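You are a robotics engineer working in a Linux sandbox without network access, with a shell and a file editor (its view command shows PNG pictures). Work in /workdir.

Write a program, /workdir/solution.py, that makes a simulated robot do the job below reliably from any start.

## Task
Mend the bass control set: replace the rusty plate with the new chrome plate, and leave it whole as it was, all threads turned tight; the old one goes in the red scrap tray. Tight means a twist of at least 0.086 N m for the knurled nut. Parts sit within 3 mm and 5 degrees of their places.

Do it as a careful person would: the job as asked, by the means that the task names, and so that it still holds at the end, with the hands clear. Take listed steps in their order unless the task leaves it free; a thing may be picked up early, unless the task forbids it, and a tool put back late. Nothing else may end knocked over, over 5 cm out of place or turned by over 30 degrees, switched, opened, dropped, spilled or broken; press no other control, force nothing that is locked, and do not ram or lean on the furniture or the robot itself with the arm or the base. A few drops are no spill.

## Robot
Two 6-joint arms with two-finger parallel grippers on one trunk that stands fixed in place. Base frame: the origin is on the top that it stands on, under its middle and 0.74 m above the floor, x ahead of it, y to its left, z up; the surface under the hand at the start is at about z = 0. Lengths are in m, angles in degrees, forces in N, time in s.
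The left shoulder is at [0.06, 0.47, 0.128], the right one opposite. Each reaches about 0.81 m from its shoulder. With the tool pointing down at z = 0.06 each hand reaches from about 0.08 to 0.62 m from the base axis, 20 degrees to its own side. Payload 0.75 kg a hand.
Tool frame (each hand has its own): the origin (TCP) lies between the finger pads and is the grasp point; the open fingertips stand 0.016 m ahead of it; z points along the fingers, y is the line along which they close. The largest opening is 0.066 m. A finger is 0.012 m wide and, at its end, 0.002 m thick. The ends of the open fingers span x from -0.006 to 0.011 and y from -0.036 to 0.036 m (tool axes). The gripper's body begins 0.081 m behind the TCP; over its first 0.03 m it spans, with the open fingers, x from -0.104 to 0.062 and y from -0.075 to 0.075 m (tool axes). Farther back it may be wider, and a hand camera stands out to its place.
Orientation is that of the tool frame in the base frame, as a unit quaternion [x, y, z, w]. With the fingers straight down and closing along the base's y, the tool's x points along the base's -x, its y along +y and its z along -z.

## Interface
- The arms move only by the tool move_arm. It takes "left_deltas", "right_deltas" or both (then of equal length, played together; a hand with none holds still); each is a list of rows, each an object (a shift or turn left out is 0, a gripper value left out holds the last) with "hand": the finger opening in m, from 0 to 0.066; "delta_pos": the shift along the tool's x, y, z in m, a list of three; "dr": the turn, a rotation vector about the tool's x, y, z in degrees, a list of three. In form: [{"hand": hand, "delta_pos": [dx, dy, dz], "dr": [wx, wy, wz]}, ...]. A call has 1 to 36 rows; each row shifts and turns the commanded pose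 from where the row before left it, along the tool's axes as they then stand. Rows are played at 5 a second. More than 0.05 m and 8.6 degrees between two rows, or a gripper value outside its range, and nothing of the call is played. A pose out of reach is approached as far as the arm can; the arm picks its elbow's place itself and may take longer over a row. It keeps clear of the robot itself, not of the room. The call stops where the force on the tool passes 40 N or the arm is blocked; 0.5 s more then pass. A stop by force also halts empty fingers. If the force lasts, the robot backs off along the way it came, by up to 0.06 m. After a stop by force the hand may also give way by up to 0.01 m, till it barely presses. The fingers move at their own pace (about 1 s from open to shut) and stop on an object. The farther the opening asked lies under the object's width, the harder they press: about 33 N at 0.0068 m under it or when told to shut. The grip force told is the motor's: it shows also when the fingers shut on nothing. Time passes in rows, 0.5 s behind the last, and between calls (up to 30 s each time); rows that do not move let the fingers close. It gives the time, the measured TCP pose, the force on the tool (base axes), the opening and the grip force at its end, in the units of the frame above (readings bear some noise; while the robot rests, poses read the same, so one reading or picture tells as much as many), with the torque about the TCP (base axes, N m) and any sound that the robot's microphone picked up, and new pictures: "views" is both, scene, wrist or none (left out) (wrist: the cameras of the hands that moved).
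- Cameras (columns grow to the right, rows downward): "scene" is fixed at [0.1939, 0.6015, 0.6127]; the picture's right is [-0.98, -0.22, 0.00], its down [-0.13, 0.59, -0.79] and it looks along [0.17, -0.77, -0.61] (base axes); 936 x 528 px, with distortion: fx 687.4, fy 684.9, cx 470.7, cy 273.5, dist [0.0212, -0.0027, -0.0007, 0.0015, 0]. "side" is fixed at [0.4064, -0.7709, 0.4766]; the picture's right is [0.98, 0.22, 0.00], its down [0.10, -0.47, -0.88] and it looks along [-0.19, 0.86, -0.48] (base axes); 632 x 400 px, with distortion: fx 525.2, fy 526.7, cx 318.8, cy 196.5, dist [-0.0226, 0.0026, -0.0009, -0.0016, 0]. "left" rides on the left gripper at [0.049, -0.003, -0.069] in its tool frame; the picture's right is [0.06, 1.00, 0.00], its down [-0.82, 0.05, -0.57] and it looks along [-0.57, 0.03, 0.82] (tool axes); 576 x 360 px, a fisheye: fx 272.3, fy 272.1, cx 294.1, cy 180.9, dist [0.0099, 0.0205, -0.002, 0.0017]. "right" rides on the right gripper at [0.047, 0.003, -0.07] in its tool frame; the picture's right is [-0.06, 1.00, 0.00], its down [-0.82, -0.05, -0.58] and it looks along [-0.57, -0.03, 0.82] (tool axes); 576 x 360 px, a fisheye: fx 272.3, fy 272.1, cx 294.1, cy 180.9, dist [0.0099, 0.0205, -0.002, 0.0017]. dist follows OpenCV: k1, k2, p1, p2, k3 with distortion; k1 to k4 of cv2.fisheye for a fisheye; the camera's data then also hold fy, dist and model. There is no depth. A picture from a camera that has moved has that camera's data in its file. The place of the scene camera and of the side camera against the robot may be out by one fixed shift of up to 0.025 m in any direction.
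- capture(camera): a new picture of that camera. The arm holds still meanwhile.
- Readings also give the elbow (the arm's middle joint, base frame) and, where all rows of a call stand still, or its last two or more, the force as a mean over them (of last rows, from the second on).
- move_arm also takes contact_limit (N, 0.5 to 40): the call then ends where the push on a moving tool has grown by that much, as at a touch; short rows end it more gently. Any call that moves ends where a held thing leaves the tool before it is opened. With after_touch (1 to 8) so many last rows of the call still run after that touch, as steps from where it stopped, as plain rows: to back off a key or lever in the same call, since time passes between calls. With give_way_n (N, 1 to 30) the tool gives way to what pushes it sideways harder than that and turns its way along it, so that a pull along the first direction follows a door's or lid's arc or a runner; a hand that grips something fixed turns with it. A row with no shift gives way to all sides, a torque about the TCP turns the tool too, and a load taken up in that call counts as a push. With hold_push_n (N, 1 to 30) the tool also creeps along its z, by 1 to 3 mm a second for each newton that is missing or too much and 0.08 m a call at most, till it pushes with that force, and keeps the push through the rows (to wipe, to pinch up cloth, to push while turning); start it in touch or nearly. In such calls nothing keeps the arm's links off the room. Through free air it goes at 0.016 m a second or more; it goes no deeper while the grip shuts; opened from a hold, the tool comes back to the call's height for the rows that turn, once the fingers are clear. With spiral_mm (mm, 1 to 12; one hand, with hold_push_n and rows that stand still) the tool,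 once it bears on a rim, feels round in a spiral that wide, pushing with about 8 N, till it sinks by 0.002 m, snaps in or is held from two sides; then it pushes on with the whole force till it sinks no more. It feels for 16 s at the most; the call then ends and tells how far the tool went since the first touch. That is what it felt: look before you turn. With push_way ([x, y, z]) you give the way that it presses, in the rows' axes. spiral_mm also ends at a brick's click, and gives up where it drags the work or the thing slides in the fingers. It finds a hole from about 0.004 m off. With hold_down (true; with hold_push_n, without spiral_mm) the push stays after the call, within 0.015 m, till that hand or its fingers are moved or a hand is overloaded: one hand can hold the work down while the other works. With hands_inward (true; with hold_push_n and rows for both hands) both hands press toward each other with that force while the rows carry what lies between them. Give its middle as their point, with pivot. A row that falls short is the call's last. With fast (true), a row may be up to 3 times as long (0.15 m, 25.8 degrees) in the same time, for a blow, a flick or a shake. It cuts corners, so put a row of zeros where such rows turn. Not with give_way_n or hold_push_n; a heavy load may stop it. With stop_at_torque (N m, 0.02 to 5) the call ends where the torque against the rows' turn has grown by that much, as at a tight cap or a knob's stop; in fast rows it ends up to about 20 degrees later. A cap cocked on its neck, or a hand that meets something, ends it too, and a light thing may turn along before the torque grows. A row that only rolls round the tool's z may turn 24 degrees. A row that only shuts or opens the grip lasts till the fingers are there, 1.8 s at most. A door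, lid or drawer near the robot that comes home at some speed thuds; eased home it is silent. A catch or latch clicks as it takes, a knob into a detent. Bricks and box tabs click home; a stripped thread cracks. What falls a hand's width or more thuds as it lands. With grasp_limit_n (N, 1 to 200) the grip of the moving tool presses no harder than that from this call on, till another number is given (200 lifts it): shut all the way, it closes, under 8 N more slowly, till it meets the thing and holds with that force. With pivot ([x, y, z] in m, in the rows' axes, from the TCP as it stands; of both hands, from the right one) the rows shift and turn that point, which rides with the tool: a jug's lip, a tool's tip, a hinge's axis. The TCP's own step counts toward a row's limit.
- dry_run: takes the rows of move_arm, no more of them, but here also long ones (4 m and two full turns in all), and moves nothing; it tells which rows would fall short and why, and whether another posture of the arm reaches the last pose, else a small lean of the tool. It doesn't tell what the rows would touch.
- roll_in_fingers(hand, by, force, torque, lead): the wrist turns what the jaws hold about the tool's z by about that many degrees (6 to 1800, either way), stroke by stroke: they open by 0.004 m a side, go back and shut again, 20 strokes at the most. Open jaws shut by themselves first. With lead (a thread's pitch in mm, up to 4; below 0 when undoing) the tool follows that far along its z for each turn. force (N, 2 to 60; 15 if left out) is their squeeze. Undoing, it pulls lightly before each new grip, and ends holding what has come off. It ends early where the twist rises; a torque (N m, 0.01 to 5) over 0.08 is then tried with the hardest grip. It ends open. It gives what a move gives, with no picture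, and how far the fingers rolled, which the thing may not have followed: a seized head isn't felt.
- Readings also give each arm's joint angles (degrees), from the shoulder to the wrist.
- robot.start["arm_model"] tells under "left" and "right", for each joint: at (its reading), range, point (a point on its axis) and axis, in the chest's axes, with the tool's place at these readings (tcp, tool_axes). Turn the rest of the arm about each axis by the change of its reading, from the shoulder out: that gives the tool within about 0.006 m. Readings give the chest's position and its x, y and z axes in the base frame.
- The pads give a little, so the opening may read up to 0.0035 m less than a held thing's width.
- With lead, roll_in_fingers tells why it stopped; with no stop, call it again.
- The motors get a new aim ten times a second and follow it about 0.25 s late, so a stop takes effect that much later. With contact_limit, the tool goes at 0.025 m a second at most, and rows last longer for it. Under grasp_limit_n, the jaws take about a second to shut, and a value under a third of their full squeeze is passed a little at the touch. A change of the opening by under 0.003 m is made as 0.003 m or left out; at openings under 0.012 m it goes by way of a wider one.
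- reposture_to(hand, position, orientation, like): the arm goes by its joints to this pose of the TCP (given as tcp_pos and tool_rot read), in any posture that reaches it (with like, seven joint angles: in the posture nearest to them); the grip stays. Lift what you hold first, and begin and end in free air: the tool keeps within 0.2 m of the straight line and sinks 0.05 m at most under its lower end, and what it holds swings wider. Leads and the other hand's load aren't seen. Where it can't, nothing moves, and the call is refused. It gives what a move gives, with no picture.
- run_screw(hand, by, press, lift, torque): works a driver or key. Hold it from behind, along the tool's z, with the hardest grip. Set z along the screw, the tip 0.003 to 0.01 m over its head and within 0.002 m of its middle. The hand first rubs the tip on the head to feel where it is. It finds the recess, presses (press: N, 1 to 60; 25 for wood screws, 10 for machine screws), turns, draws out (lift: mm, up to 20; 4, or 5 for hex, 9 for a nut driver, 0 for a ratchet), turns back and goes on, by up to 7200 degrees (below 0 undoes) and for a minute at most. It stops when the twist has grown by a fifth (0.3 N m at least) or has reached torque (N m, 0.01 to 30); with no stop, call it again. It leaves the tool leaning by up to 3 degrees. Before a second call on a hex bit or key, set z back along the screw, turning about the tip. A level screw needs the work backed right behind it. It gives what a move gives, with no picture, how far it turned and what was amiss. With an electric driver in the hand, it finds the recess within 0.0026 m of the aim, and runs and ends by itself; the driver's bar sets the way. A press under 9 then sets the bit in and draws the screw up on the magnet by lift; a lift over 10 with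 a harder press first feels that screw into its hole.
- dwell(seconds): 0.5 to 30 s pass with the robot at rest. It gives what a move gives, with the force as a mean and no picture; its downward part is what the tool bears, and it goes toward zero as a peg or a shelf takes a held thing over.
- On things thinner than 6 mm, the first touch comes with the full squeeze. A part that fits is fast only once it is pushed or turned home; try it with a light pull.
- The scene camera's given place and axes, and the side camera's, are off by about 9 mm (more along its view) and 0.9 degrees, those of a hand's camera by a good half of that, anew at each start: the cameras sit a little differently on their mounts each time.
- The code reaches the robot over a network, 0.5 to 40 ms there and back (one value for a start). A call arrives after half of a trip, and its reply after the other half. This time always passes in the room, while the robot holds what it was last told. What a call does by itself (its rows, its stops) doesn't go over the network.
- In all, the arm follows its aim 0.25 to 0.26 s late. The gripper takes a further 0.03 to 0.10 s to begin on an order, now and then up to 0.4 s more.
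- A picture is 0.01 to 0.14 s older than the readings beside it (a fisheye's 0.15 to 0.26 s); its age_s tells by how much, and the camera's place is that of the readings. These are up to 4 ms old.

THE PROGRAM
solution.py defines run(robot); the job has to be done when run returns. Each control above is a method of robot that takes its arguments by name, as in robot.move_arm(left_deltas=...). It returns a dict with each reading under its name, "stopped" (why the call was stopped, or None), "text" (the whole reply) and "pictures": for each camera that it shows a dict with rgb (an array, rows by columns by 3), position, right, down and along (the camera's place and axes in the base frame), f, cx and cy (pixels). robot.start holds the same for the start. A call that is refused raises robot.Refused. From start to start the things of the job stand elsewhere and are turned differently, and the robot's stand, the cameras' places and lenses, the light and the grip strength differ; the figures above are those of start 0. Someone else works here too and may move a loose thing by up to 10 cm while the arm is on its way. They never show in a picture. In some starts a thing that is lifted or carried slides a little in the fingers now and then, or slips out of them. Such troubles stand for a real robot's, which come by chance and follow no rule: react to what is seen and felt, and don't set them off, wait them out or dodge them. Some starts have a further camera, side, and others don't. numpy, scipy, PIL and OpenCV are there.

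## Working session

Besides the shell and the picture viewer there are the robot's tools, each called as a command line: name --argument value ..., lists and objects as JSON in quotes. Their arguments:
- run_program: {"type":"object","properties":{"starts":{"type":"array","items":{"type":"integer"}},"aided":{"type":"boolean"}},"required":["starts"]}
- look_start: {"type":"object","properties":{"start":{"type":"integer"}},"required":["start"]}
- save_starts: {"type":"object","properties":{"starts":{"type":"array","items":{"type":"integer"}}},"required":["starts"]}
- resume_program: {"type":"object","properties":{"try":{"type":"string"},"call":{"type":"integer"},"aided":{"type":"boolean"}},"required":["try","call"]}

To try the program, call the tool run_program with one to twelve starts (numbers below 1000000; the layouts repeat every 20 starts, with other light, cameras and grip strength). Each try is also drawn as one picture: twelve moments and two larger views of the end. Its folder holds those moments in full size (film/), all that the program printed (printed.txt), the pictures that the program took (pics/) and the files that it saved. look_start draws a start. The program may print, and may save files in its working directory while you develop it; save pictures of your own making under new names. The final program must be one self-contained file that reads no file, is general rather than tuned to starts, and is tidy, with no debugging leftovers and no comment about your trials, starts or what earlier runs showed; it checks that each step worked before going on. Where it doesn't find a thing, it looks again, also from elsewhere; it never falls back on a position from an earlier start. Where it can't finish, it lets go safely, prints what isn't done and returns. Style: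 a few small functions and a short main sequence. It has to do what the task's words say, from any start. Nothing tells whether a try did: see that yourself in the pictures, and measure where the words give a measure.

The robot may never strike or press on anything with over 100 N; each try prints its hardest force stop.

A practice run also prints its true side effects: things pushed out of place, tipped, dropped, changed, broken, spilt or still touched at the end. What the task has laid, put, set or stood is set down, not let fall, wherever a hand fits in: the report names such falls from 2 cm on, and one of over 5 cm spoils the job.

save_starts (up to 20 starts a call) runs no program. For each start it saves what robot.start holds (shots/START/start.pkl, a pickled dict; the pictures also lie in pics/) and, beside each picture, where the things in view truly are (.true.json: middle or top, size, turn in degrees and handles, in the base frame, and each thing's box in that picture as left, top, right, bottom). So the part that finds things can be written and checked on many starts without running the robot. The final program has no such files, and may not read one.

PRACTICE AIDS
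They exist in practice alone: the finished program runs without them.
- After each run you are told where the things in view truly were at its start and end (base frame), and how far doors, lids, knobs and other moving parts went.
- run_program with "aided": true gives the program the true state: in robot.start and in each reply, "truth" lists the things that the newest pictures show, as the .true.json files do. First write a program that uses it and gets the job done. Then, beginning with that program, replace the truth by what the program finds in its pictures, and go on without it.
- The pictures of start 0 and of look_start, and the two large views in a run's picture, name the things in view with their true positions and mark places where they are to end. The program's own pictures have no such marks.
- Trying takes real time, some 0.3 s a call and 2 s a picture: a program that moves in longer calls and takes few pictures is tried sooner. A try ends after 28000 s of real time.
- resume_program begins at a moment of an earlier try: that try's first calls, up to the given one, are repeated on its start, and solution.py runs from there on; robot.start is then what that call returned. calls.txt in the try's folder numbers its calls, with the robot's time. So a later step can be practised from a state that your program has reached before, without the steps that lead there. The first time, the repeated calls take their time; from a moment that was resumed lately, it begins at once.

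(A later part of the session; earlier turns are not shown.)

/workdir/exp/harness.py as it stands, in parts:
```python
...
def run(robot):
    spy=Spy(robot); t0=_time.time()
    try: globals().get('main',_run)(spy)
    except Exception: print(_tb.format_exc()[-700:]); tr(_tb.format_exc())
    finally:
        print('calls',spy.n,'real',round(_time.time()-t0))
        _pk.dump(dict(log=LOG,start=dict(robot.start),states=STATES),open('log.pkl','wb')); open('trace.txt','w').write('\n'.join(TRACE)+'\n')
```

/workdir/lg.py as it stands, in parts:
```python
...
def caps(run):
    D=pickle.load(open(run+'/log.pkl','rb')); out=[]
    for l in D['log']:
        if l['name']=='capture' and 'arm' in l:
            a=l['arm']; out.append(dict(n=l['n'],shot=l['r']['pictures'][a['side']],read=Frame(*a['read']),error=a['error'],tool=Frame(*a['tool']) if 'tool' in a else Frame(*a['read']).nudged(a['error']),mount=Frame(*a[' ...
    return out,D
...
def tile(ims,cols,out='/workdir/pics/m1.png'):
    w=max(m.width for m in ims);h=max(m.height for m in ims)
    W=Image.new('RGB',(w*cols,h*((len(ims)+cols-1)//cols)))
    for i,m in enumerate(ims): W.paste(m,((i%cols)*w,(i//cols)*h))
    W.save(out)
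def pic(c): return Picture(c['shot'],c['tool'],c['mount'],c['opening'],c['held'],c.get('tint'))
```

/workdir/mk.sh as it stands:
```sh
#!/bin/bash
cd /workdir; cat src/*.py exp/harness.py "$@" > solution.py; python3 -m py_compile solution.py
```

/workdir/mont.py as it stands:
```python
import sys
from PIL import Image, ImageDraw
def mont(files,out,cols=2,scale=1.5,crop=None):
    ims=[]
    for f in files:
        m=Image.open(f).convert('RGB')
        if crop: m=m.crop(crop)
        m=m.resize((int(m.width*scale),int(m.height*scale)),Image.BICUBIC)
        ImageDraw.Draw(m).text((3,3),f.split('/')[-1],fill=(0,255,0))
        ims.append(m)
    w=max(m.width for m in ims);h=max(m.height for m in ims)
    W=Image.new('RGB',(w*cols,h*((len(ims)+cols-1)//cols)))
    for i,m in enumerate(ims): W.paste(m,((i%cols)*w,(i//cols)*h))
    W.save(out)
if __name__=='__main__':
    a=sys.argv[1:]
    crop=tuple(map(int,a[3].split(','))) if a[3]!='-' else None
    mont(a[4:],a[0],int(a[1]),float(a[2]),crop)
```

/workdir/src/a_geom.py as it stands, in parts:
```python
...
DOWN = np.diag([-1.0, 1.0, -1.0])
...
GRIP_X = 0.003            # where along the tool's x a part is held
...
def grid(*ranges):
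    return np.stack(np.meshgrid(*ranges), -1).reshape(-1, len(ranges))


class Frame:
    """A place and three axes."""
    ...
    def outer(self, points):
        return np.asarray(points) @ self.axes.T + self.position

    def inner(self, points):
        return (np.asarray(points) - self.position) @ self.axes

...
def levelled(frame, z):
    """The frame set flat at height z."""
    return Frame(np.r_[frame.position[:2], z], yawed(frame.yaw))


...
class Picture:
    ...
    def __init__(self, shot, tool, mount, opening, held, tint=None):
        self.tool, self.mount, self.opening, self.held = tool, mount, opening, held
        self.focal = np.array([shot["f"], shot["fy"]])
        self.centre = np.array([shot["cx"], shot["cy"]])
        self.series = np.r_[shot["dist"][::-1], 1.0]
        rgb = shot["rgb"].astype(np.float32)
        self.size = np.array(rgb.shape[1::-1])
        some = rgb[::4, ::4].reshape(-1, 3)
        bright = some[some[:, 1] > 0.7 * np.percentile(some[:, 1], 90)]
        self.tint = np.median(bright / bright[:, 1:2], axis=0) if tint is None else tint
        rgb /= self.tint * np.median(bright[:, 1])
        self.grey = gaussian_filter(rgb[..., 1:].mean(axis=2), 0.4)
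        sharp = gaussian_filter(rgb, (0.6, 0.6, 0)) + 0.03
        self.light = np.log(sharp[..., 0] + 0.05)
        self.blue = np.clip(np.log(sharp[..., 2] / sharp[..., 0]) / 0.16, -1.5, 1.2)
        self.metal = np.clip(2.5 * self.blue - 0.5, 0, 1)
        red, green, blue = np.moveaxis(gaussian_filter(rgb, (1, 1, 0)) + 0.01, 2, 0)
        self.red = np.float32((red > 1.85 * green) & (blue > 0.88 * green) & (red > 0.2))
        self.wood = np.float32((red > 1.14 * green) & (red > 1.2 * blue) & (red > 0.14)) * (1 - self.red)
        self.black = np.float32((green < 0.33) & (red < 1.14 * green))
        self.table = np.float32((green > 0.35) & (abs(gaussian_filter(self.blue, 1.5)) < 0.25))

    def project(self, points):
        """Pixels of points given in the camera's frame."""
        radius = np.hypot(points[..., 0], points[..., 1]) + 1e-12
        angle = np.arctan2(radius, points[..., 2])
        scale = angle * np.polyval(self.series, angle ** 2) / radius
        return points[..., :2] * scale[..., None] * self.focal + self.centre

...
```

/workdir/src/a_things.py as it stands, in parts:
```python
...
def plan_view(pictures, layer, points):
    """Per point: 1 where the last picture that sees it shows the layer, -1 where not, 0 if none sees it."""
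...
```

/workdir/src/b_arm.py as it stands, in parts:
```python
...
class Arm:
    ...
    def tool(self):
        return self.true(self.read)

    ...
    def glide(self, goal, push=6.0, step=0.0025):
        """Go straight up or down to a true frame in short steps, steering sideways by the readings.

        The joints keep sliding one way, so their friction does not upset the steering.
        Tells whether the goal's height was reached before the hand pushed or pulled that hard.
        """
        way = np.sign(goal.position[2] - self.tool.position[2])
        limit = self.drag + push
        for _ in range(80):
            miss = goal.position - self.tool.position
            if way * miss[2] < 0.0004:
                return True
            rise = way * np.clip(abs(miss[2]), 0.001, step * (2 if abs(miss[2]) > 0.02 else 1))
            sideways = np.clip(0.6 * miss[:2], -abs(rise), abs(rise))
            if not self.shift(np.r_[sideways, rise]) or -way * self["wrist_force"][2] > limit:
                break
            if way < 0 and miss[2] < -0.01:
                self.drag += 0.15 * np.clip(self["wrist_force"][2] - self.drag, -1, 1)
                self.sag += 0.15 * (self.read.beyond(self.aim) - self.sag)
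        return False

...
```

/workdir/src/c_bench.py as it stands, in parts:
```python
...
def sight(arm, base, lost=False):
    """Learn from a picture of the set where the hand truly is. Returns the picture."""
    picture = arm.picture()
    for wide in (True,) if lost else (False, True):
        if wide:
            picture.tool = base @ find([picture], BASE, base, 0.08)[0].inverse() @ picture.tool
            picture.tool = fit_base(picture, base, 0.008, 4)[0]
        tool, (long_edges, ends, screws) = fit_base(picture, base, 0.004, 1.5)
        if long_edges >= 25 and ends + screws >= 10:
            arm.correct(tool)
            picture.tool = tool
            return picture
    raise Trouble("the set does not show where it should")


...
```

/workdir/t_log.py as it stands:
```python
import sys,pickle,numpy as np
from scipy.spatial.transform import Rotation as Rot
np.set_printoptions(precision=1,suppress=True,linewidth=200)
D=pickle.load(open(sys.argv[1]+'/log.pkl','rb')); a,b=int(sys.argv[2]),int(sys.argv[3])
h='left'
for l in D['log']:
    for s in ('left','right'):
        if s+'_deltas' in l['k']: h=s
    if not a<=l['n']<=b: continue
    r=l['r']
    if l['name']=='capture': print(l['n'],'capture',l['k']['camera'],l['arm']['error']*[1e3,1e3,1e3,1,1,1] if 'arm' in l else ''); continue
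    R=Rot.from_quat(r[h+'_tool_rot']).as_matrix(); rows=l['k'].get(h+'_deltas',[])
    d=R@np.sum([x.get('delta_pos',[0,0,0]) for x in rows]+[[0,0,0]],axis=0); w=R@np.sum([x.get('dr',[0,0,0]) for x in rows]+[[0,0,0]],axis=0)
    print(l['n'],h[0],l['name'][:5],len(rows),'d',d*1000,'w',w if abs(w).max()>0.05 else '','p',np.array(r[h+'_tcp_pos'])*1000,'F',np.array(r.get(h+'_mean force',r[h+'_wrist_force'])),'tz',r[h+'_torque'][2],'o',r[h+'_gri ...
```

run_program --starts '[4]'

```text
start 4: the program ran to its end; ended at 194 s after 171 calls; force stops 0; side effects: none; picture: runs/022_start4/film.png
truly, at the start (base frame, m): chrome plate middle [0.296, 0.291, 0.019], turned -29.0 degrees; knurled nut middle [0.266, 0.112, 0.039], turned -90.0 degrees; dome knob middle [0.266, 0.112, 0.053], turned -90.0 degrees; knurled nut middle [0.266, 0.06, 0.039], turned -90.0 degrees; dome knob middle [0.266, 0.06, 0.053], turned -90.0 degrees; knurled nut middle [0.266, 0.008, 0.039], turned -90.0 degrees; dome knob middle [0.266, 0.008, 0.053], turned -90.0 degrees; rusty plate middle [0.266, 0.06, 0.035], turned -90.0 degrees; red scrap tray top [0.298, -0.105, 0.004], turned 82.0 degrees; scrap tray middle [0.298, -0.105, 0.014], turned 82.0 degrees; plate rest middle [0.296, 0.291, 0.009], turned -119.0 degrees; leaflet middle [0.549, 0.128, 0.133], turned -90.0 degrees; keeper bar middle [0.306, -0.38, 0.018], turned -90.0 degrees; keeper bar middle [0.251, -0.38, 0.018], turned -90.0 degrees; ribbed board middle [0.251, -0.38, 0.007], turned -90.0 degrees; ferrite bar middle [0.196, -0.38, 0.018], turned -90.0 degrees
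truly, at the end (base frame, m): chrome plate middle [0.296, 0.291, 0.019], turned -29.0 degrees; knurled nut middle [0.266, 0.112, 0.039], turned -90.0 degrees; dome knob middle [0.266, 0.112, 0.053], turned -90.0 degrees; knurled nut middle [0.266, 0.06, 0.039], turned -90.0 degrees; dome knob middle [0.266, 0.06, 0.053], turned -90.0 degrees; knurled nut middle [0.266, 0.008, 0.039], turned -90.0 degrees; dome knob middle [0.19, 0.018, 0.009], turned -90.0 degrees; rusty plate middle [0.266, 0.06, 0.035], turned -90.0 degrees; red scrap tray top [0.298, -0.105, 0.004], turned 82.0 degrees; keeper bar middle [0.251, -0.38, 0.018], turned -90.0 degrees; scrap tray middle [0.298, -0.105, 0.014], turned 82.0 degrees; ferrite bar middle [0.196, -0.38, 0.018], turned -90.0 degrees; keeper bar middle [0.306, -0.38, 0.018], turned -90.0 degrees; ribbed board middle [0.251, -0.38, 0.007], turned -90.0 degrees; pickup base middle [0.191, -0.56, 0.023], turned -90.0 degrees; pickup shell middle [0.311, -0.56, 0.011], turned -90.0 degrees
171 approach Trouble('the set does not show where it should')

  File "solution.py", line 1209, in g
    try: return f(*a,**k)
                ~^^^^^^^^
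  File "solution.py", line 1104, in take_off
    remove(bench, part)
    ~~~~~~^^^^^^^^^^^^^
  File "solution.py", line 1209, in g
    try: return f(*a,**k)
                ~^^^^^^^^
  File "solution.py", line 923, in pull_knob
    approach(bench, goal)
    ~~~~~~~~^^^^^^^^^^^^^
  File "solution.py", line 1209, in g
    try: return f(*a,**k)
                ~^^^^^^^^
  File "solution.py", line 812, in approach
    picture = sight(arm, bench.base)
  File "solution.py", line 725, in sight
    raise Trouble("the set does not show where it should")
<run_path>.Trouble: the set does not show where it should

calls 171 real 94
```

```bash
cd /workdir && cat runs/022_start4/trace.txt | cut -c1-200 | head -90; python3 mont.py pics/m2.png 4 0.7 - $(ls runs/022_start4/pics/*.png | tail -12)
```

```text
   0 >> survey
   7   fit_mount 0.87
  16   fit_mount 0.88
  50   find control set r400 [258.  72.   0.] [ 0.  0. -6.] d [-42.  72.] s 0.67
  50   find control set r400 [254.  76.   0.] [ 0.  0. -3.] d [-46.  76.] s 0.77
  56   find control set r80 [254.  72.   0.] [ 0.  0. -6.] d [ 0. -4.] s 0.74
  56   fit_base [54 17 34] d [-2.6  6.2  1.7 -2.4 -0.7 -0.3]
  56   fit_base [54 17 34] d [-0.1  0.1 -0.1 -0.  -0.  -0. ]
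  56   correct l [-8.1 10.   1.6 -2.4 -0.8 -0.  -2.7]
  60   find control set r80 [260.  78.   0.] [ 0.  0. -3.] d [6. 2.] s 0.78
  60   fit_base [45 29 30] d [-1.8  0.2 -0.8  0.  -0.5  0.1]
  60   fit_base [45 29 30] d [-0. -0. -0. -0. -0. -0.]
  60   correct l [-16.    8.1   0.8  -2.3  -1.3  -0.   -2.8]
  60   correct l [ 0.   0.   0.8 -2.2 -1.3 -0.  -6.9]
  60   measure_base [269.8  68.9   0. ] [0.  0.  1.1]
  66   find control set r80 [251.8  60.9   0. ] [ 0.   0.  -4.9] d [-18.  -8.] s 0.74
  66   fit_base [39 32 41] d [-14.    6.3  -2.2  -1.9  -6.2  -1. ]
  66   fit_base [39 32 42] d [-0.3  0.1 -0.  -0.  -0.1 -0. ]
  66   correct r [ 5.1 14.7 -2.2 -2.  -6.4  0.1 -4.9]
  66   find chrome plate r400 [295.8 296.9   0. ] [ 0.   0.  61.1] d [ 26. 228.] s 0.80
  66   find chrome plate r400 [293.8 328.9   0. ] [ 0.   0.  67.1] d [ 24. 260.] s 0.40
  66   find scrap tray r400 [303.8 -95.1   0. ] [ 0.   0.  82.1] d [  34. -164.] s 0.81
  66   find scrap tray r400 [305.8 -81.1   0. ] [ 0.   0.  82.1] d [  36. -150.] s 0.95
  66 >> take_off knob16.9
  68   >> pull_knob knob16.9
  69     >> approach
  73       fit_base [51 24 25] d [ 0.5  1.5  0.9 -0.7  0.  -0.1]
  73       correct l [ 0.5  1.5  1.8 -2.9 -1.3 -0.  -6.7]
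  87     glide True miss [-0.3 -0.4 -1.9 -0.  -0.3  0.2] l tip [270.5  16.6  44.1] F [-0.  2.  3.] w 34.5
  92     grasp True l tip [269.7  18.2  43.3] F [ 2. -4.  3.] w 18.8
  95     [move_arm] heard: pop
 103     glide True miss [-0.8  0.4  0.8  0.9  0.4 -0.1] l tip [268.7  18.8  60.1] F [-0.  0. -5.] w 18.8
 103   >> park knob16.9
 139     glide True miss [-0.5  0.2 -0.2 -0.7 -0.4  0. ] l tip [194.1  31.6   6.7] F [ 1. -1.  3.] w 18.8
 144     glide False miss [-0.2 -0.3  5.2 -0.7 -0.4  0. ] l tip [194.4  31.1   0.1] F [ 0. -3.  8.] w 18.8
 161     glide True miss [-0.1 -0.1  0.4  1.3  0.4 -0. ] l tip [194.6  28.9  20.9] F [-1. -1. -6.] w 33.9
 162     >> hover
 166       find knob r30 [196.8  28.7   0. ] [0.  0.  1.1] d [ 2.4 -2.4] s 0.89
 166 >> take_off knob68.9
 166   >> pull_knob knob68.9
 167     >> approach
 171       fit_base [22 29 24] d [-0.3 -1.2 -1.   0.6 -0.2  0.1]
 171       find control set r80 [269.8  68.9   0. ] [0.  0.  1.1] d [0. 0.] s 0.77
 171       fit_base [22 29 23] d [-0.2 -1.4 -1.1  0.7 -0.2  0.1]
 171       fit_base [22 29 23] d [-0. -0. -0.  0. -0.  0.]
 171       !! approach Trouble('the set does not show where it should')
 171 Traceback (most recent call last):
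  File "solution.py", line 1229, in run
    try: globals().get('main',_run)(spy)
         ~~~~~~~~~~~~~~~~~~~~~~~~~~^^^^^
  File "solution.py", line 1118, in run
    take_off(bench, knob, pull_knob)
    ~~~~~~~~^^^^^^^^^^^^^^^^^^^^^^^^
  File "solution.py", line 1209, in g
    try: return f(*a,**k)
                ~^^^^^^^^
  File "solution.py", line 1104, in take_off
    remove(bench, part)
    ~~~~~~^^^^^^^^^^^^^
  File "solution.py", line 1209, in g
    try: return f(*a,**k)
                ~^^^^^^^^
  File "solution.py", line 923, in pull_knob
    approach(bench, goal)
    ~~~~~~~~^^^^^^^^^^^^^
  File "solution.py", line 1209, in g
    try: return f(*a,**k)
                ~^^^^^^^^
  File "solution.py", line 812, in approach
    picture = sight(arm, bench.base)
  File "solution.py", line 725, in sight
    raise Trouble("the set does not show where it should")
<run_path>.Trouble: the set does not show where it should
```

View /workdir/pics/m2.png

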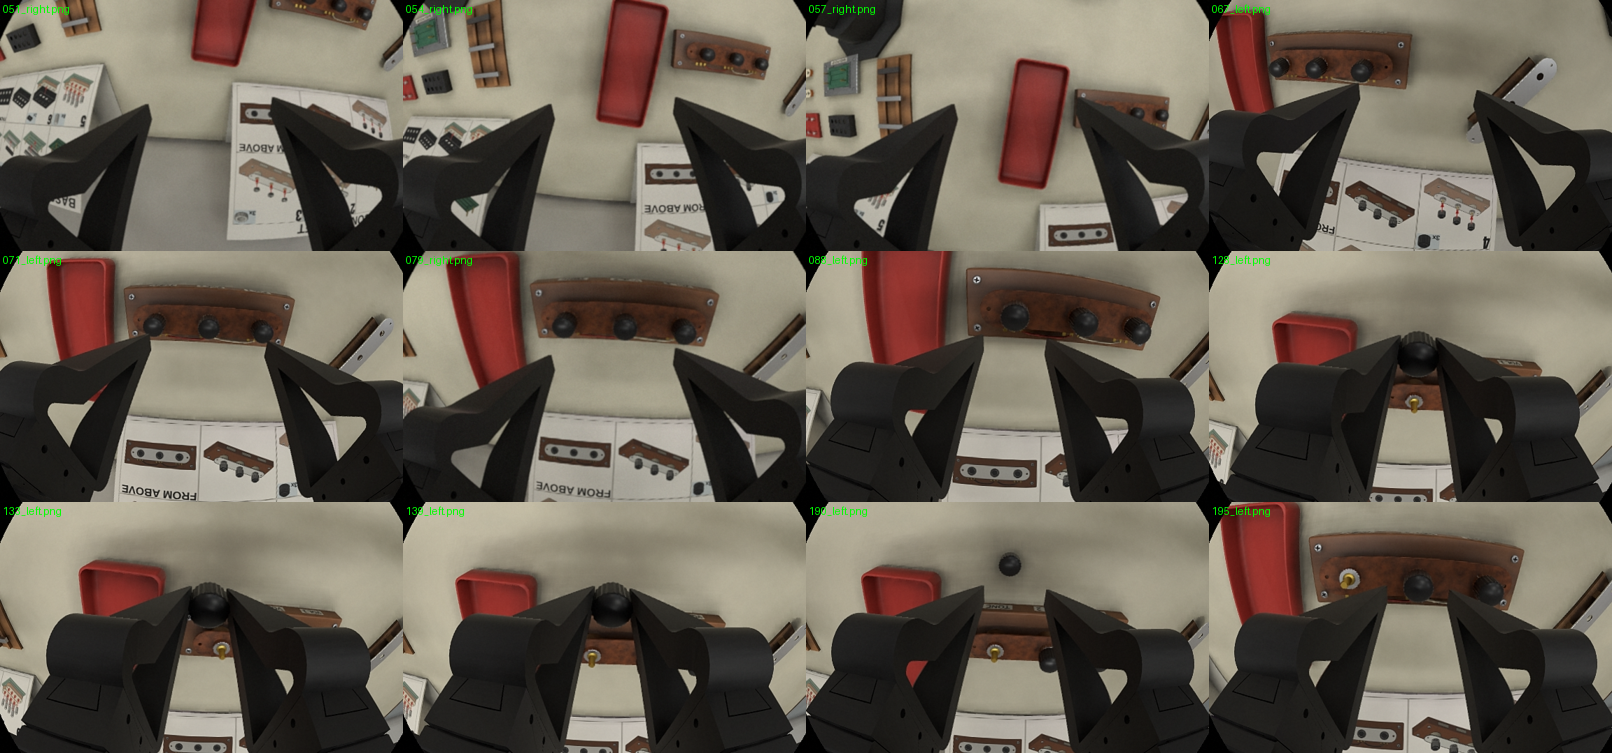

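```bash
cd /workdir && wc -l src/*.py && sed -n '60,75p' runs/022_start4/calls.txt | cut -c1-150; tail -3 runs/022_start4/calls.txt | cut -c1-150; python3 t_log.py runs/022_start4 69 104; python3 - <<'E'
from lg import *
C,D=caps('runs/022_start4'); ims=[]
for c in C[-5:-2]:
    p=pic(c); spot=levelled(c['tool']@Frame([GRIP_X,0,0],DOWN),0)
    f=plan_view([p],'table',spot.outer(grid(*2*[np.linspace(-0.024,0.024,13)],[0]))); print(c['n'],(f<-0.5).mean(),(f==0).mean())
    ims.append(Image.fromarray(np.uint8(np.stack([np.clip(p.grey,0,1),p.table,np.clip(p.blue+0.5,0,1)],-1)*255)))
    px=p.project((p.tool@p.mount).inner(spot.position)); x,y=px.astype(int); print(p.blue[y-20:y+20:5,x],p.grey[y-20:y+20:5,x])
tile(ims,3)
for l in D['log']:
    if l['name']=='dry_run': print(l['n'],l['r']['text'][:200])
E
```

```text
  324 src/a_geom.py
   91 src/a_things.py
  248 src/b_arm.py
  173 src/c_bench.py
  291 src/d_job.py
 1127 total
60 71.8 s capture
61 75.4 s move_arm
62 76.8 s move_arm
63 80.3 s move_arm
64 81.7 s move_arm
65 82.7 s dwell
66 82.8 s capture
67 108.6 s move_arm
68 110.0 s move_arm
69 111.5 s move_arm
70 114.7 s move_arm
71 115.8 s move_arm
72 116.8 s dwell
73 116.9 s capture
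74 117.8 s move_arm
75 118.6 s move_arm
169 193.3 s move_arm
170 194.3 s dwell
171 194.3 s capture
69 l move_ 3 d [0. 0. 0.] w  p [249.6 379.1 198.6] F [ 1.5 -1.2  0.6] tz 0.01 o 0.0345
70 l move_ 13 d [  25.8 -362.2  -88.7] w [ 0.  -0.   1.1] p [276.8  20.  112.4] F [-5.6 12.3 -1.7] tz -0.11 o 0.0345
71 l move_ 3 d [  0.1  -0.  -12. ] w  p [278.3  16.6 105.4] F [ 1.2 -1.6  3.6] tz -0.1 o 0.0345
72 l dwell 0 d [0. 0. 0.] w  p [278.2  16.6 105.1] F [ 1.  -0.8  3.4] tz -0.1 o 0.0345
73 capture left [ 0.   0.   0.8 -2.2 -1.3 -0. ]
74 l move_ 1 d [-4.9 -1.1 -3. ] w [0.8 0.6 0.4] p [273.6  16.2 100.5] F [-2.   6.   1.1] tz -0.11 o 0.0345
75 l move_ 1 d [-0.1 -0.5 -5. ] w  p [274.   15.3  96.6] F [ 1.4 -0.5  3.6] tz -0.07 o 0.0345
76 l move_ 1 d [-0.3  0.1 -5. ] w  p [274.   15.4  91.8] F [ 1.9 -1.6  2.5] tz -0.11 o 0.0345
77 l move_ 1 d [-0.3  0.  -5. ] w  p [274.   15.1  88.2] F [ 1.1 -1.4  3.7] tz -0.12 o 0.0345
78 l move_ 1 d [-0.3  0.2 -5. ] w  p [273.5  16.1  82.1] F [ 0.7 -0.7  4.6] tz -0.13 o 0.0345
79 l move_ 1 d [-0.  -0.4 -5. ] w  p [273.8  15.7  77.4] F [ 0.9 -1.3  3.5] tz -0.11 o 0.0345
80 l move_ 1 d [-0.3 -0.2 -2.5] w  p [273.9  15.   74.4] F [ 1.  -0.4  2.6] tz -0.13 o 0.0345
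81 l move_ 1 d [-0.3  0.3 -2.5] w  p [273.   15.3  71.8] F [ 2.2 -1.1  3.5] tz -0.11 o 0.0345
82 l move_ 1 d [ 0.2  0.1 -2.5] w  p [272.8  16.2  69.1] F [ 2.  -1.8  3.9] tz -0.09 o 0.0345
83 l move_ 1 d [ 0.3 -0.4 -2.5] w  p [272.6  16.   66. ] F [-0.7  3.   2.4] tz -0.09 o 0.0345
84 l move_ 1 d [ 0.5 -0.3 -2.5] w  p [273.1  14.8  64.2] F [1.  0.4 3.2] tz -0.1 o 0.0345
85 l move_ 1 d [ 0.2  0.4 -2.5] w  p [272.8  15.4  61.9] F [ 1.6 -1.3  3.5] tz -0.1 o 0.0345
86 l move_ 1 d [ 0.3  0.  -1.7] w  p [272.9  15.2  60.7] F [ 0.8 -0.3  2.6] tz -0.11 o 0.0345
87 l move_ 1 d [ 0.3  0.2 -1. ] w  p [273.   15.1  58.3] F [-0.4  1.5  2.7] tz -0.06 o 0.0345
88 l dwell 0 d [0. 0. 0.] w  p [272.9  15.2  58.1] F [-0.3  2.   2.7] tz -0.1 o 0.0345
89 l move_ 1 d [ 0.4 -1.1  4. ] w [-0.5 -0.2 -0. ] p [272.4  15.9  58. ] F [-2.6  6.5 -0.6] tz -0.09 o 0.0345
90 l dwell 0 d [0. 0. 0.] w  p [272.3  15.9  58.1] F [-2.1  6.4 -0.3] tz -0.06 o 0.0345
91 l move_ 1 d [-0.2  0.5  0.7] w  p [272.3  15.8  58. ] F [0.  0.3 0.8] tz -0.06 o 0.0345
92 l move_ 3 d [0. 0. 0.] w  p [272.2  16.6  57.5] F [ 2.  -3.2  2.8] tz 0.04 o 0.0188
93 l move_ 1 d [-0.  -0.   2.5] w  p [272.2  16.6  57.5] F [-1.7  3.4 -1.9] tz 0.01 o 0.0188
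94 l move_ 1 d [-0.  -0.   2.5] w  p [272.2  16.5  57.5] F [-2.5  6.3 -6.4] tz 0.03 o 0.0188
95 l move_ 1 d [-0.   0.   2.5] w  p [271.8  16.7  59.6] F [-2.1  4.1 -3.4] tz -0.04 o 0.0188
96 l move_ 1 d [ 0.2 -0.1  2.5] w  p [271.9  16.7  61.5] F [-0.5  2.3 -4.1] tz -0.06 o 0.0188
97 l move_ 1 d [ 0.2 -0.1  2.5] w  p [271.9  16.7  63.2] F [-0.7  1.4 -5. ] tz -0.07 o 0.0188
98 l move_ 1 d [ 0.2 -0.1  2.5] w  p [271.9  16.6  64.3] F [-0.1  1.1 -5.5] tz -0.04 o 0.0188
99 l move_ 1 d [ 0.2 -0.1  2.5] w  p [271.9  16.6  66.1] F [ 1.   0.2 -4.9] tz -0.09 o 0.0188
100 l move_ 1 d [ 0.2 -0.1  2.5] w  p [271.4  17.1  68. ] F [ 0.9  0.6 -3.8] tz 0.01 o 0.0188
101 l move_ 1 d [ 0.5 -0.4  2.5] w  p [271.4  17.2  70.6] F [-0.7  1.6 -4.8] tz -0.05 o 0.0188
102 l move_ 1 d [ 0.5 -0.4  2.5] w  p [271.2  17.6  70.9] F [ 0.9  0.5 -5.1] tz -0.04 o 0.0188
103 l move_ 1 d [ 0.6 -0.7  2.5] w  p [271.4  17.   74.3] F [-0.3  0.2 -5.4] tz 0.04 o 0.0188
109 0.1242603550295858 0.1952662721893491
[-0.25 -0.26 -0.25 -0.25 -0.22 -0.22 -0.29 -0.26] [0.74 0.73 0.75 0.76 0.76 0.75 0.74 0.73]
114 0.25443786982248523 0.1301775147928994
[-0.26 -0.27 -0.23 -0.21 -0.2  -0.18 -0.27 -0.23] [0.76 0.74 0.76 0.76 0.77 0.76 0.73 0.73]
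119 0.03550295857988166 0.1952662721893491
[-0.24 -0.24 -0.23 -0.25 -0.16 -0.23 -0.18 -0.22] [0.76 0.75 0.78 0.78 0.8  0.79 0.77 0.76]
104 every row is in reach
110 every row is in reach
115 every row is in reachTraceback (most recent call last):
  File "/workdir/t_log.py", line 12, in <module>
    R=Rot.from_quat(r[h+'_tool_rot']).as_matrix(); rows=l['k'].get(h+'_deltas',[])
                    ~^^^^^^^^^^^^^^^
KeyError: 'left_tool_rot'
```

View /workdir/pics/m1.png

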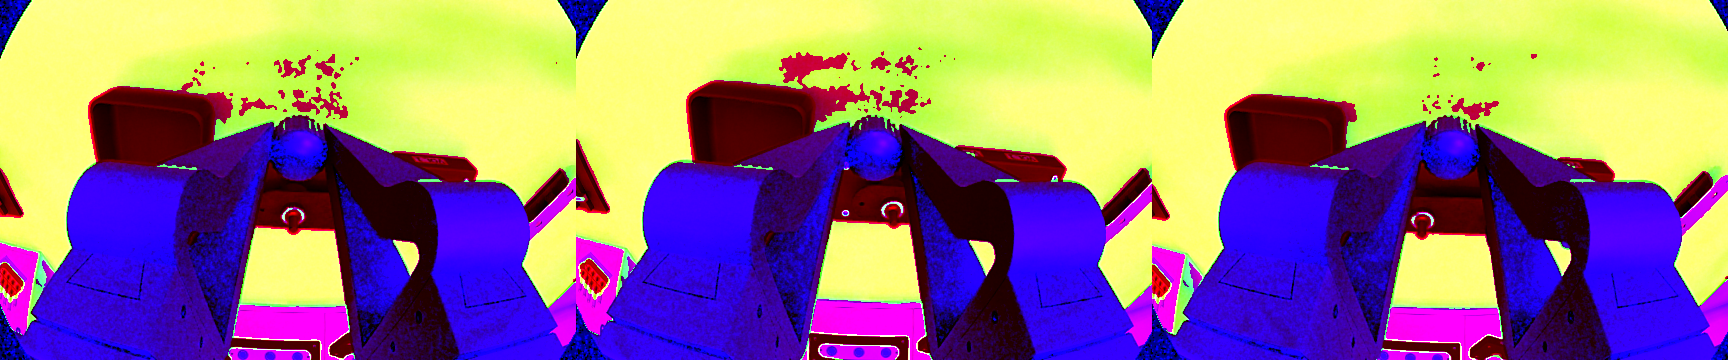

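```bash
cd /workdir && sed -i 's/(abs(gaussian_filter(self.blue, 1.5)) < 0.25))/(abs(gaussian_filter(self.blue, 1.5) + 0.2) < 0.45))/' src/a_geom.py && sed -i 's/long_edges >= 25 and/long_edges >= 12 and/' src/c_bench.py && sed -i 's/if way \* miss\[2\] < 0.0004:/if way * miss[2] < 0.0009:/' src/b_arm.py && sed -i "s/    if l\['name'\]=='capture': print/    if l['name']=='dry_run': continue\n    if l['name']=='capture': print/" t_log.py && sed -i 's/except Exception: print(_tb.format_exc()\[-700:\]); tr(_tb.format_exc())/except Trouble as e: print("END",repr(e))\n    except Exception: print(_tb.format_exc()[-500:]); tr(_tb.format_exc())/' exp/harness.py && ./mk.sh
```

```text
(no output)
```

run_program --starts '[4,0,1,12]'

```text
start 4: the program ran to its end; ended at 494 s after 466 calls; force stops 0; side effects: none; picture: runs/023_start4/film.png
truly, at the start (base frame, m): chrome plate middle [0.296, 0.291, 0.019], turned -29.0 degrees; knurled nut middle [0.266, 0.112, 0.039], turned -90.0 degrees; dome knob middle [0.266, 0.112, 0.053], turned -90.0 degrees; knurled nut middle [0.266, 0.06, 0.039], turned -90.0 degrees; dome knob middle [0.266, 0.06, 0.053], turned -90.0 degrees; knurled nut middle [0.266, 0.008, 0.039], turned -90.0 degrees; dome knob middle [0.266, 0.008, 0.053], turned -90.0 degrees; rusty plate middle [0.266, 0.06, 0.035], turned -90.0 degrees; red scrap tray top [0.298, -0.105, 0.004], turned 82.0 degrees; scrap tray middle [0.298, -0.105, 0.014], turned 82.0 degrees; plate rest middle [0.296, 0.291, 0.009], turned -119.0 degrees; leaflet middle [0.549, 0.128, 0.133], turned -90.0 degrees; keeper bar middle [0.306, -0.38, 0.018], turned -90.0 degrees; keeper bar middle [0.251, -0.38, 0.018], turned -90.0 degrees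; ribbed board middle [0.251, -0.38, 0.007], turned -90.0 degrees; ferrite bar middle [0.196, -0.38, 0.018], turned -90.0 degrees
truly, at the end (base frame, m): chrome plate middle [0.296, 0.291, 0.019], turned -29.0 degrees; knurled nut middle [0.264, 0.195, 0.003], turned 111.0 degrees; dome knob middle [0.193, 0.108, 0.009], turned -90.0 degrees; knurled nut middle [0.266, 0.06, 0.039], turned -90.0 degrees; dome knob middle [0.193, 0.057, 0.009], turned -90.0 degrees; knurled nut middle [0.266, 0.008, 0.039], turned -90.0 degrees; dome knob middle [0.191, 0.002, 0.009], turned -90.0 degrees; rusty plate middle [0.266, 0.06, 0.035], turned -90.0 degrees; red scrap tray top [0.298, -0.105, 0.004], turned 82.0 degrees; keeper bar middle [0.251, -0.38, 0.018], turned -90.0 degrees; scrap tray middle [0.298, -0.105, 0.014], turned 82.0 degrees; ferrite bar middle [0.196, -0.38, 0.018], turned -90.0 degrees; keeper bar middle [0.306, -0.38, 0.018], turned -90.0 degrees; ribbed board middle [0.251, -0.38, 0.007], turned -90.0 degrees; plate rest middle [0.296, 0.291, 0.009], turned -119.0 degrees; pickup base middle [0.191, -0.56, 0.023], turned -90.0 degrees
466 undo_nut Trouble('the fingers did not get beside the nut')
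END Trouble('the fingers did not get beside the nut')
calls 466 real 226

start 0: the program ran to its end; ended at 353 s after 356 calls; force stops 0; side effects: none; picture: runs/023_start0/film.png
truly, at the start (base frame, m): chrome plate middle [0.268, 0.137, 0.019], turned -23.0 degrees; knurled nut middle [0.366, 0.012, 0.039], turned -90.0 degrees; dome knob middle [0.366, 0.012, 0.053], turned -90.0 degrees; knurled nut middle [0.366, -0.04, 0.039], turned -90.0 degrees; dome knob middle [0.366, -0.04, 0.053], turned -90.0 degrees; knurled nut middle [0.366, -0.092, 0.039], turned -90.0 degrees; dome knob middle [0.366, -0.092, 0.053], turned -90.0 degrees; rusty plate middle [0.366, -0.04, 0.035], turned -90.0 degrees; red scrap tray top [0.318, -0.256, 0.004], turned -88.0 degrees; scrap tray middle [0.318, -0.256, 0.014], turned -88.0 degrees; plate rest middle [0.268, 0.137, 0.009], turned -113.0 degrees; leaflet middle [0.608, 0.037, 0.133], turned -94.0 degrees; ferrite bar middle [0.296, -0.48, 0.018], turned -90.0 degrees; keeper bar middle [0.351, -0.48, 0.018], turned -90.0 degrees; ribbed board middle [0.351, -0.48, 0.007], turned -90.0 degrees; keeper bar middle [0.406, -0.48, 0.018], turned -90.0 degrees
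truly, at the end (base frame, m): chrome plate middle [0.268, 0.137, 0.019], turned -23.0 degrees; knurled nut middle [0.366, 0.012, 0.039], turned -92.0 degrees; dome knob middle [0.294, 0.012, 0.009], turned -90.0 degrees; knurled nut middle [0.366, -0.04, 0.039], turned -90.0 degrees; dome knob middle [0.297, -0.037, 0.009], turned -90.0 degrees; knurled nut middle [0.366, -0.092, 0.039], turned -90.0 degrees; dome knob middle [0.298, -0.089, 0.009], turned -89.0 degrees; rusty plate middle [0.366, -0.04, 0.035], turned -90.0 degrees; red scrap tray top [0.318, -0.256, 0.004], turned -88.0 degrees; plate rest middle [0.268, 0.137, 0.009], turned -113.0 degrees; ferrite bar middle [0.296, -0.48, 0.018], turned -90.0 degrees; keeper bar middle [0.351, -0.48, 0.018], turned -90.0 degrees; scrap tray middle [0.318, -0.256, 0.014], turned -88.0 degrees; ribbed board middle [0.351, -0.48, 0.007], turned -90.0 degrees; leaflet middle [0.608, 0.037, 0.133], turned -94.0 degrees; keeper bar middle [0.406, -0.48, 0.018], turned -90.0 degrees
356 undo_nut Dropped()
END Dropped()
calls 356 real 181

start 1: the program ran to its end; ended at 887 s after 838 calls; force stops 0; side effects: none; picture: runs/023_start1/film.png
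truly, at the start (base frame, m): chrome plate middle [0.405, 0.202, 0.019], turned 32.0 degrees; knurled nut middle [0.316, 0.062, 0.039], turned -90.0 degrees; dome knob middle [0.316, 0.062, 0.053], turned -90.0 degrees; knurled nut middle [0.316, 0.01, 0.039], turned -90.0 degrees; dome knob middle [0.316, 0.01, 0.053], turned -90.0 degrees; knurled nut middle [0.316, -0.042, 0.039], turned -90.0 degrees; dome knob middle [0.316, -0.042, 0.053], turned -90.0 degrees; rusty plate middle [0.316, 0.01, 0.035], turned -90.0 degrees; red scrap tray top [0.223, -0.042, 0.004], turned 5.0 degrees; scrap tray middle [0.223, -0.042, 0.014], turned 5.0 degrees; plate rest middle [0.405, 0.202, 0.009], turned -58.0 degrees; leaflet middle [0.492, -0.111, 0.133], turned -82.0 degrees; keeper bar middle [0.301, -0.43, 0.018], turned -90.0 degrees; ferrite bar middle [0.246, -0.43, 0.018], turned -90.0 degrees
truly, at the end (base frame, m): chrome plate middle [0.405, 0.202, 0.019], turned 32.0 degrees; knurled nut middle [0.262, 0.135, 0.003], turned 111.0 degrees; dome knob middle [0.31, 0.137, 0.009], turned -91.0 degrees; knurled nut middle [0.199, 0.093, 0.003], turned 110.0 degrees; dome knob middle [0.246, 0.094, 0.009], turned -92.0 degrees; knurled nut middle [0.276, -0.186, 0.003], turned -24.0 degrees; dome knob middle [0.311, -0.157, 0.009], turned -90.0 degrees; rusty plate middle [0.317, 0.01, 0.035], turned -90.0 degrees; red scrap tray top [0.223, -0.045, 0.004], turned 5.0 degrees; scrap tray middle [0.223, -0.045, 0.014], turned 5.0 degrees; leaflet middle [0.492, -0.111, 0.133], turned -82.0 degrees; keeper bar middle [0.301, -0.43, 0.018], turned -90.0 degrees; ferrite bar middle [0.246, -0.43, 0.018], turned -90.0 degrees; ribbed board middle [0.301, -0.43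, 0.007], turned -90.0 degrees; keeper bar middle [0.356, -0.43, 0.018], turned -90.0 degrees; plate rest middle [0.405, 0.202, 0.009], turned -58.0 degrees
838 hover Trouble('the hand did not get over the nut')
END Trouble('the hand did not get over the nut')
calls 838 real 357

start 12: the program ran to its end; ended at 352 s after 350 calls; force stops 0; side effects: cp plate old is still touched; cp nut0 is still touched; picture: runs/023_start12/film.png
truly, at the start (base frame, m): chrome plate middle [0.283, 0.27, 0.019], turned 22.0 degrees; knurled nut middle [0.366, 0.162, 0.039], turned -90.0 degrees; dome knob middle [0.366, 0.162, 0.053], turned -90.0 degrees; knurled nut middle [0.366, 0.11, 0.039], turned -90.0 degrees; dome knob middle [0.366, 0.11, 0.053], turned -90.0 degrees; knurled nut middle [0.366, 0.058, 0.039], turned -90.0 degrees; dome knob middle [0.366, 0.058, 0.053], turned -90.0 degrees; rusty plate middle [0.366, 0.11, 0.035], turned -90.0 degrees; red scrap tray top [0.461, 0.08, 0.004], turned 170.0 degrees; plate rest middle [0.283, 0.27, 0.009], turned -68.0 degrees; scrap tray middle [0.461, 0.08, 0.014], turned 170.0 degrees; leaflet middle [0.636, 0.106, 0.133], turned -90.0 degrees; ferrite bar middle [0.296, -0.33, 0.018], turned -90.0 degrees; keeper bar middle [0.351, -0.33, 0.018], turned -90.0 degrees; ribbed board middle [0.351, -0.33, 0.007], turned -90.0 degrees; keeper bar middle [0.406, -0.33, 0.018], turned -90.0 degrees
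truly, at the end (base frame, m): chrome plate middle [0.283, 0.27, 0.019], turned 22.0 degrees; knurled nut middle [0.366, 0.162, 0.039], turned 48.0 degrees; dome knob middle [0.302, 0.161, 0.009], turned -90.0 degrees; knurled nut middle [0.366, 0.11, 0.039], turned -90.0 degrees; dome knob middle [0.299, 0.104, 0.009], turned -90.0 degrees; knurled nut middle [0.366, 0.058, 0.039], turned -90.0 degrees; dome knob middle [0.3, 0.051, 0.009], turned -90.0 degrees; rusty plate middle [0.366, 0.11, 0.035], turned -90.0 degrees; scrap tray middle [0.461, 0.08, 0.014], turned 170.0 degrees; plate rest middle [0.283, 0.27, 0.009], turned -68.0 degrees; ferrite bar middle [0.296, -0.33, 0.018], turned -90.0 degrees; keeper bar middle [0.351, -0.33, 0.018], turned -90.0 degrees; pickup base middle [0.291, -0.51, 0.023], turned -90.0 degrees; ribbed board middle [0.351, -0.33, 0.007], turned -90.0 degrees; keeper bar middle [0.406, -0.33, 0.018], turned -90.0 degrees; leaflet middle [0.636, 0.106, 0.133], turned -90.0 degrees
350 undo_nut Dropped()
END Dropped()
calls 350 real 179
```

```bash
cd /workdir && for s in 4 0 12; do echo == $s; tail -14 runs/023_start$s/trace.txt | cut -c1-170; done; echo == 1; tail -70 runs/023_start1/trace.txt | cut -c1-150
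```

```text
== 4
 435     glide False miss [-0.6 -0.   5.9  0.3 -0.2  0.2] l tip [266.9 205.    0.9] F [-1. -0.  9.] w 14.8
 451     glide True miss [-0.4  0.4 -0.2  0.7  0.5 -0. ] l tip [267.2 204.5  20.8] F [ 0. -1. -6.] w 33.6
 452     >> hover
 456       find nut r30 [265.3 204.2   0. ] [0.  0.  1.1] d [-1.6 -0.8] s 0.64
 456 >> take_off nut69.0
 456   >> undo_nut nut69.0
 457     >> approach
 461       fit_base [55 32 40] d [ 0.8 -0.4 -0.4 -0.1  0.1 -0.1]
 461       correct l [ 0.5  0.6  0.6 -2.2 -1.3 -0.  -6.6]
 462       [move_arm] left hand out of reach, approached as far as the arm can: row 7 (row 7: joint 6 at its end (1 is at the shoulder); short by 0.002 m and 20.0 degrees
 463       [move_arm] left hand out of reach, approached as far as the arm can: row 1 (row 1: joint 6 at its end (1 is at the shoulder); short by 0.003 m and 7.0 degrees)
 466     [move_arm] left hand out of reach, approached as far as the arm can: row 1 (row 1: joint 6 at its end (1 is at the shoulder); short by 0.009 m and 1.0 degrees)
 466     glide False miss [  8.6   1.2  36.6  -0.8   0.9 -46.3] l tip [276.3  68.3  74.6] F [ 6. -1.  2.] w 25.8
 466     !! undo_nut Trouble('the fingers did not get beside the nut')
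== 0
 321     glide True miss [-0.5 -0.1 -0.2  1.4  0.8 -0.1] l tip [296.4   4.7  21.6] F [ 1. -1. -6.] w 33.9
 322     >> hover
 326       find knob r30 [297.2   4.6   0. ] [ 0.   0.  -0.5] d [ 0.8 -1.6] s 0.74
 326 >> take_off nut5.4
 326   >> undo_nut nut5.4
 327     >> approach
 331       fit_base [35 21 23] d [-0.4 -0.  -0.2  0.1 -0.1  0.1]
 331       correct l [ 2.8 -9.1  1.1  0.6 -1.2 -0.   0.7]
 332       [move_arm] left hand out of reach, approached as far as the arm can: row 6 (row 6: joint 6 at its end (1 is at the shoulder); short by 0.002 m and 8.0 degrees)
 333       [move_arm] left hand out of reach, approached as far as the arm can: row 1 (row 1: joint 6 at its end (1 is at the shoulder); short by 0.001 m and 7.0 degrees)
 347     glide True miss [ -0.3   0.1  -0.4  -0.2   0.4 -49.7] l tip [366.6   3.4  37.6] F [ 2. -2.  4.] w 25.8
 355     grasp True l tip [359.9   6.6  36.9] F [-2. -1.  7.] w 13.6
 356     [move_arm] stopped in row 6 (left hand): the held thing left the tool; the commanded pose is now the measured one
 356     !! undo_nut Dropped()
== 12
 315     glide True miss [-0.1  0.2 -0.3  0.8  0.6 -0. ] l tip [303.8 170.8  21.6] F [-1. -0. -6.] w 33.8
 316     >> hover
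 320       find knob r30 [304.4 170.6   0. ] [0.  0.  1.8] d [ 1.6 -1.6] s 0.81
 320 >> take_off nut170.8
 320   >> undo_nut nut170.8
 321     >> approach
 325       fit_base [27 20 26] d [-0.6 -0.1  0.3  0.1 -0.2 -0. ]
 325       correct l [-1.4  2.1 -0.1 -1.4 -1.6 -0.  -5. ]
 326       [move_arm] left hand out of reach, approached as far as the arm can: row 7 (row 7: joint 6 at its end (1 is at the shoulder); short by 0.003 m and 22.0 degrees
 327       [move_arm] left hand out of reach, approached as far as the arm can: row 1 (row 1: joint 6 at its end (1 is at the shoulder); short by 0.001 m and 7.0 degrees)
 341     glide True miss [ -0.2  -0.5  -0.5  -0.6   0.1 -46.3] l tip [365.7 168.   37.6] F [ 2. -1.  4.] w 25.8
 349     grasp True l tip [359.5 170.8  36.6] F [-8.  3.  7.] w 14.9
 350     [move_arm] stopped in row 12 (left hand): the held thing left the tool; the commanded pose is now the measured one
 350     !! undo_nut Dropped()
== 1
 502     grasp True l tip [319.   23.3  36.7] F [  8. -14.  -0.] w 14.8
 503     roll -270 tz -0.12 j 130 l tip [320.1  23.4  37.3] F [ 10. -14.   1.] w 14.8
 507     grasp True l tip [317.9  23.4  36.8] F [ 1. -3.  0.] w 14.8
 508     roll -270 tz -0.10 j 130 l tip [320.3  24.3  37.5] F [ 7. -8. -0.] w 14.8
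 512     grasp True l tip [319.9  22.9  38. ] F [ 10. -15.   1.] w 14.8
 513     roll -270 tz -0.10 j 130 l tip [320.   22.8  39.1] F [ 10. -16.   1.] w 14.8
 517     grasp True l tip [318.6  23.1  38.1] F [ 5. -9.  0.] w 15.2
 518     roll -270 tz -0.13 j 130 l tip [320.2  23.3  39.1] F [ 10. -14.  -0.] w 14.8
 522     grasp True l tip [318.4  23.   38.9] F [ 4. -5.  0.] w 14.8
 523     roll -270 tz -0.09 j 130 l tip [320.   23.4  39.8] F [  9. -12.  -0.] w 14.8
 527     grasp True l tip [318.7  23.3  39.8] F [ 3. -5.  0.] w 14.8
 528     roll -270 tz -0.13 j 131 l tip [319.7  22.3  42.2] F [ 10. -14.  -0.] w 14.8
 533     glide True miss [-1.3  0.8  0.6  0.4  0.6  0.3] l tip [318.3  23.2  46.8] F [-3.  6. -3.] w 14.8
 541     glide True miss [-0.1  0.1 -0.1  0.5  0.3  0. ] l tip [318.1  23.5  60.6] F [ 1.  1. -6.] w 14.8
 541   >> park nut23.0
 567     glide True miss [-0.1 -0.1 -0.5 -0.3 -0.1 -0.2] l tip [204.7 107.1   5.7] F [ 1. -2.  4.] w 14.8
 572     glide False miss [-0.2 -0.3  5.5 -0.3 -0.1 -0.2] l tip [204.6 106.9  -0.3] F [-1.  1.  8.] w 14.8
 588     glide True miss [-0.8  0.3 -0.6  0.7  0.3 -0.3] l tip [203.1 106.7  19.4] F [-0.  1. -6.] w 33.7
 589     >> hover
 593       find nut r30 [201.4 107.7   0. ] [0.  0.  1.7] d [-3.2  0.8] s 0.55
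 593 >> take_off nut-29.0
 595   >> undo_nut nut-29.0
 596     >> approach
 600       fit_base [43 20 17] d [ 0.6 -0.1  0.   0.2  0.1  0. ]
 600       correct r [ 8.7  6.9 -0.9 -1.8  1.4  0.  -3.8]
 614     glide True miss [-0.4  0.1  0.4  0.8 -0.5 -0.1] r tip [320.9 -28.7  38.4] F [1. 1. 4.] w 25.9
 622     grasp True r tip [321.2 -28.8  36.6] F [1. 2. 0.] w 15.2
 623     roll -270 tz -0.19 j -129 r tip [320.7 -28.7  37.2] F [1. 2. 1.] w 14.8
 627     grasp True r tip [320.7 -26.7  36.7] F [ 3.  6. -0.] w 14.8
 628     roll -270 tz -0.14 j -130 r tip [323.1 -28.   37.2] F [ 7. 12.  1.] w 14.8
 632     grasp True r tip [321.2 -28.4  36.6] F [ 5. 10.  0.] w 14.8
 633     roll -270 tz -0.08 j -130 r tip [321.6 -28.4  37.2] F [4. 8. 0.] w 14.8
 637     grasp True r tip [321.4 -30.   36.8] F [ 5. 11.  0.] w 14.8
 638     roll -270 tz -0.08 j -130 r tip [320.  -28.8  37.5] F [ 5. 11.  1.] w 14.8
 642     grasp True r tip [321.5 -30.6  36.4] F [ 2.  4. -1.] w 14.8
 643     roll -270 tz -0.08 j -130 r tip [319.5 -29.   37.6] F [3. 7. 1.] w 14.8
 647     grasp True r tip [321.3 -28.8  37.9] F [ 6. 11. -1.] w 14.8
 648     roll -270 tz -0.10 j -130 r tip [321.4 -28.5  38.6] F [4. 9. 0.] w 14.8
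 652     grasp True r tip [321.4 -29.2  38.3] F [ 6. 11.  0.] w 14.8
 653     roll -270 tz -0.12 j -130 r tip [320.8 -28.8  39.1] F [4. 9. 1.] w 14.8
 657     grasp True r tip [321.4 -29.4  39.2] F [5. 9. 0.] w 14.8
 658     roll -270 tz -0.14 j -130 r tip [320.6 -28.7  40. ] F [ 5. 12. -1.] w 14.8
 662     grasp True r tip [321.3 -29.   40.5] F [ 7. 12.  0.] w 14.8
 663     roll -270 tz -0.14 j -130 r tip [322.4 -28.9  43.6] F [4. 8. 1.] w 14.8
 668     glide True miss [-0.4 -0.7  0.2 -0.6  0.3  0.2] r tip [321.9 -29.7  47.8] F [-4. -4. -3.] w 14.8
 677     glide True miss [ 0.2 -0.2  0.5 -0.6  0.3  0. ] r tip [322.  -30.1  62.3] F [ 0.  0. -6.] w 14.8
 677   >> park nut-29.0
 702     glide True miss [ 0.   0.5  0.6  0.1 -0.3 -0.7] r tip [ 282.  -173.8    8.2] F [2. 1. 3.] w 14.8
 708     glide False miss [-0.3  0.1  4.3  0.1 -0.3 -0.7] r tip [ 281.7 -174.2   -0.1] F [-0. -2.  8.] w 14.8
 723     glide True miss [-0.2  0.1 -0.8 -0.8  0.5 -0.1] r tip [ 282.3 -173.2   19.4] F [-0. -2. -6.] w 33.7
 724     >> hover
 728       find nut r30 [ 281.7 -174.2    0. ] [0.  0.  1.1] d [0. 0.] s 0.06
 728       >> search
 743         find nut r140 [ 283.3 -175.     0. ] [0.  0.  1.1] d [ 1.6 -0.8] s 0.73
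 747       find nut r30 [ 282.5 -174.2    0. ] [0.  0.  1.1] d [-0.8  0.8] s 0.19
 747       >> search
 762         find nut r140 [ 283.3 -175.     0. ] [0.  0.  1.1] d [0. 0.] s 0.61
 766       find nut r30 [ 282.5 -174.2    0. ] [0.  0.  1.1] d [-0.8  0.8] s 0.33
 766       >> search
 781         find nut r140 [ 283.3 -175.     0. ] [0.  0.  1.1] d [0. 0.] s 0.74
 785       find nut r30 [ 282.5 -174.2    0. ] [0.  0.  1.1] d [-0.8  0.8] s 0.13
 785       >> search
 800         find nut r140 [ 283.3 -175.     0. ] [0.  0.  1.1] d [0. 0.] s 0.63
 804       find nut r30 [ 281.7 -174.2    0. ] [0.  0.  1.1] d [-1.6  0.8] s 0.24
 804       >> search
 819         find nut r140 [ 283.3 -175.     0. ] [0.  0.  1.1] d [0. 0.] s 0.70
 823       find nut r30 [ 281.7 -174.2    0. ] [0.  0.  1.1] d [-1.6  0.8] s 0.12
 823       >> search
 838         find nut r140 [ 283.3 -175.     0. ] [0.  0.  1.1] d [0. 0.] s 0.55
 838       !! hover Trouble('the hand did not get over the nut')
```

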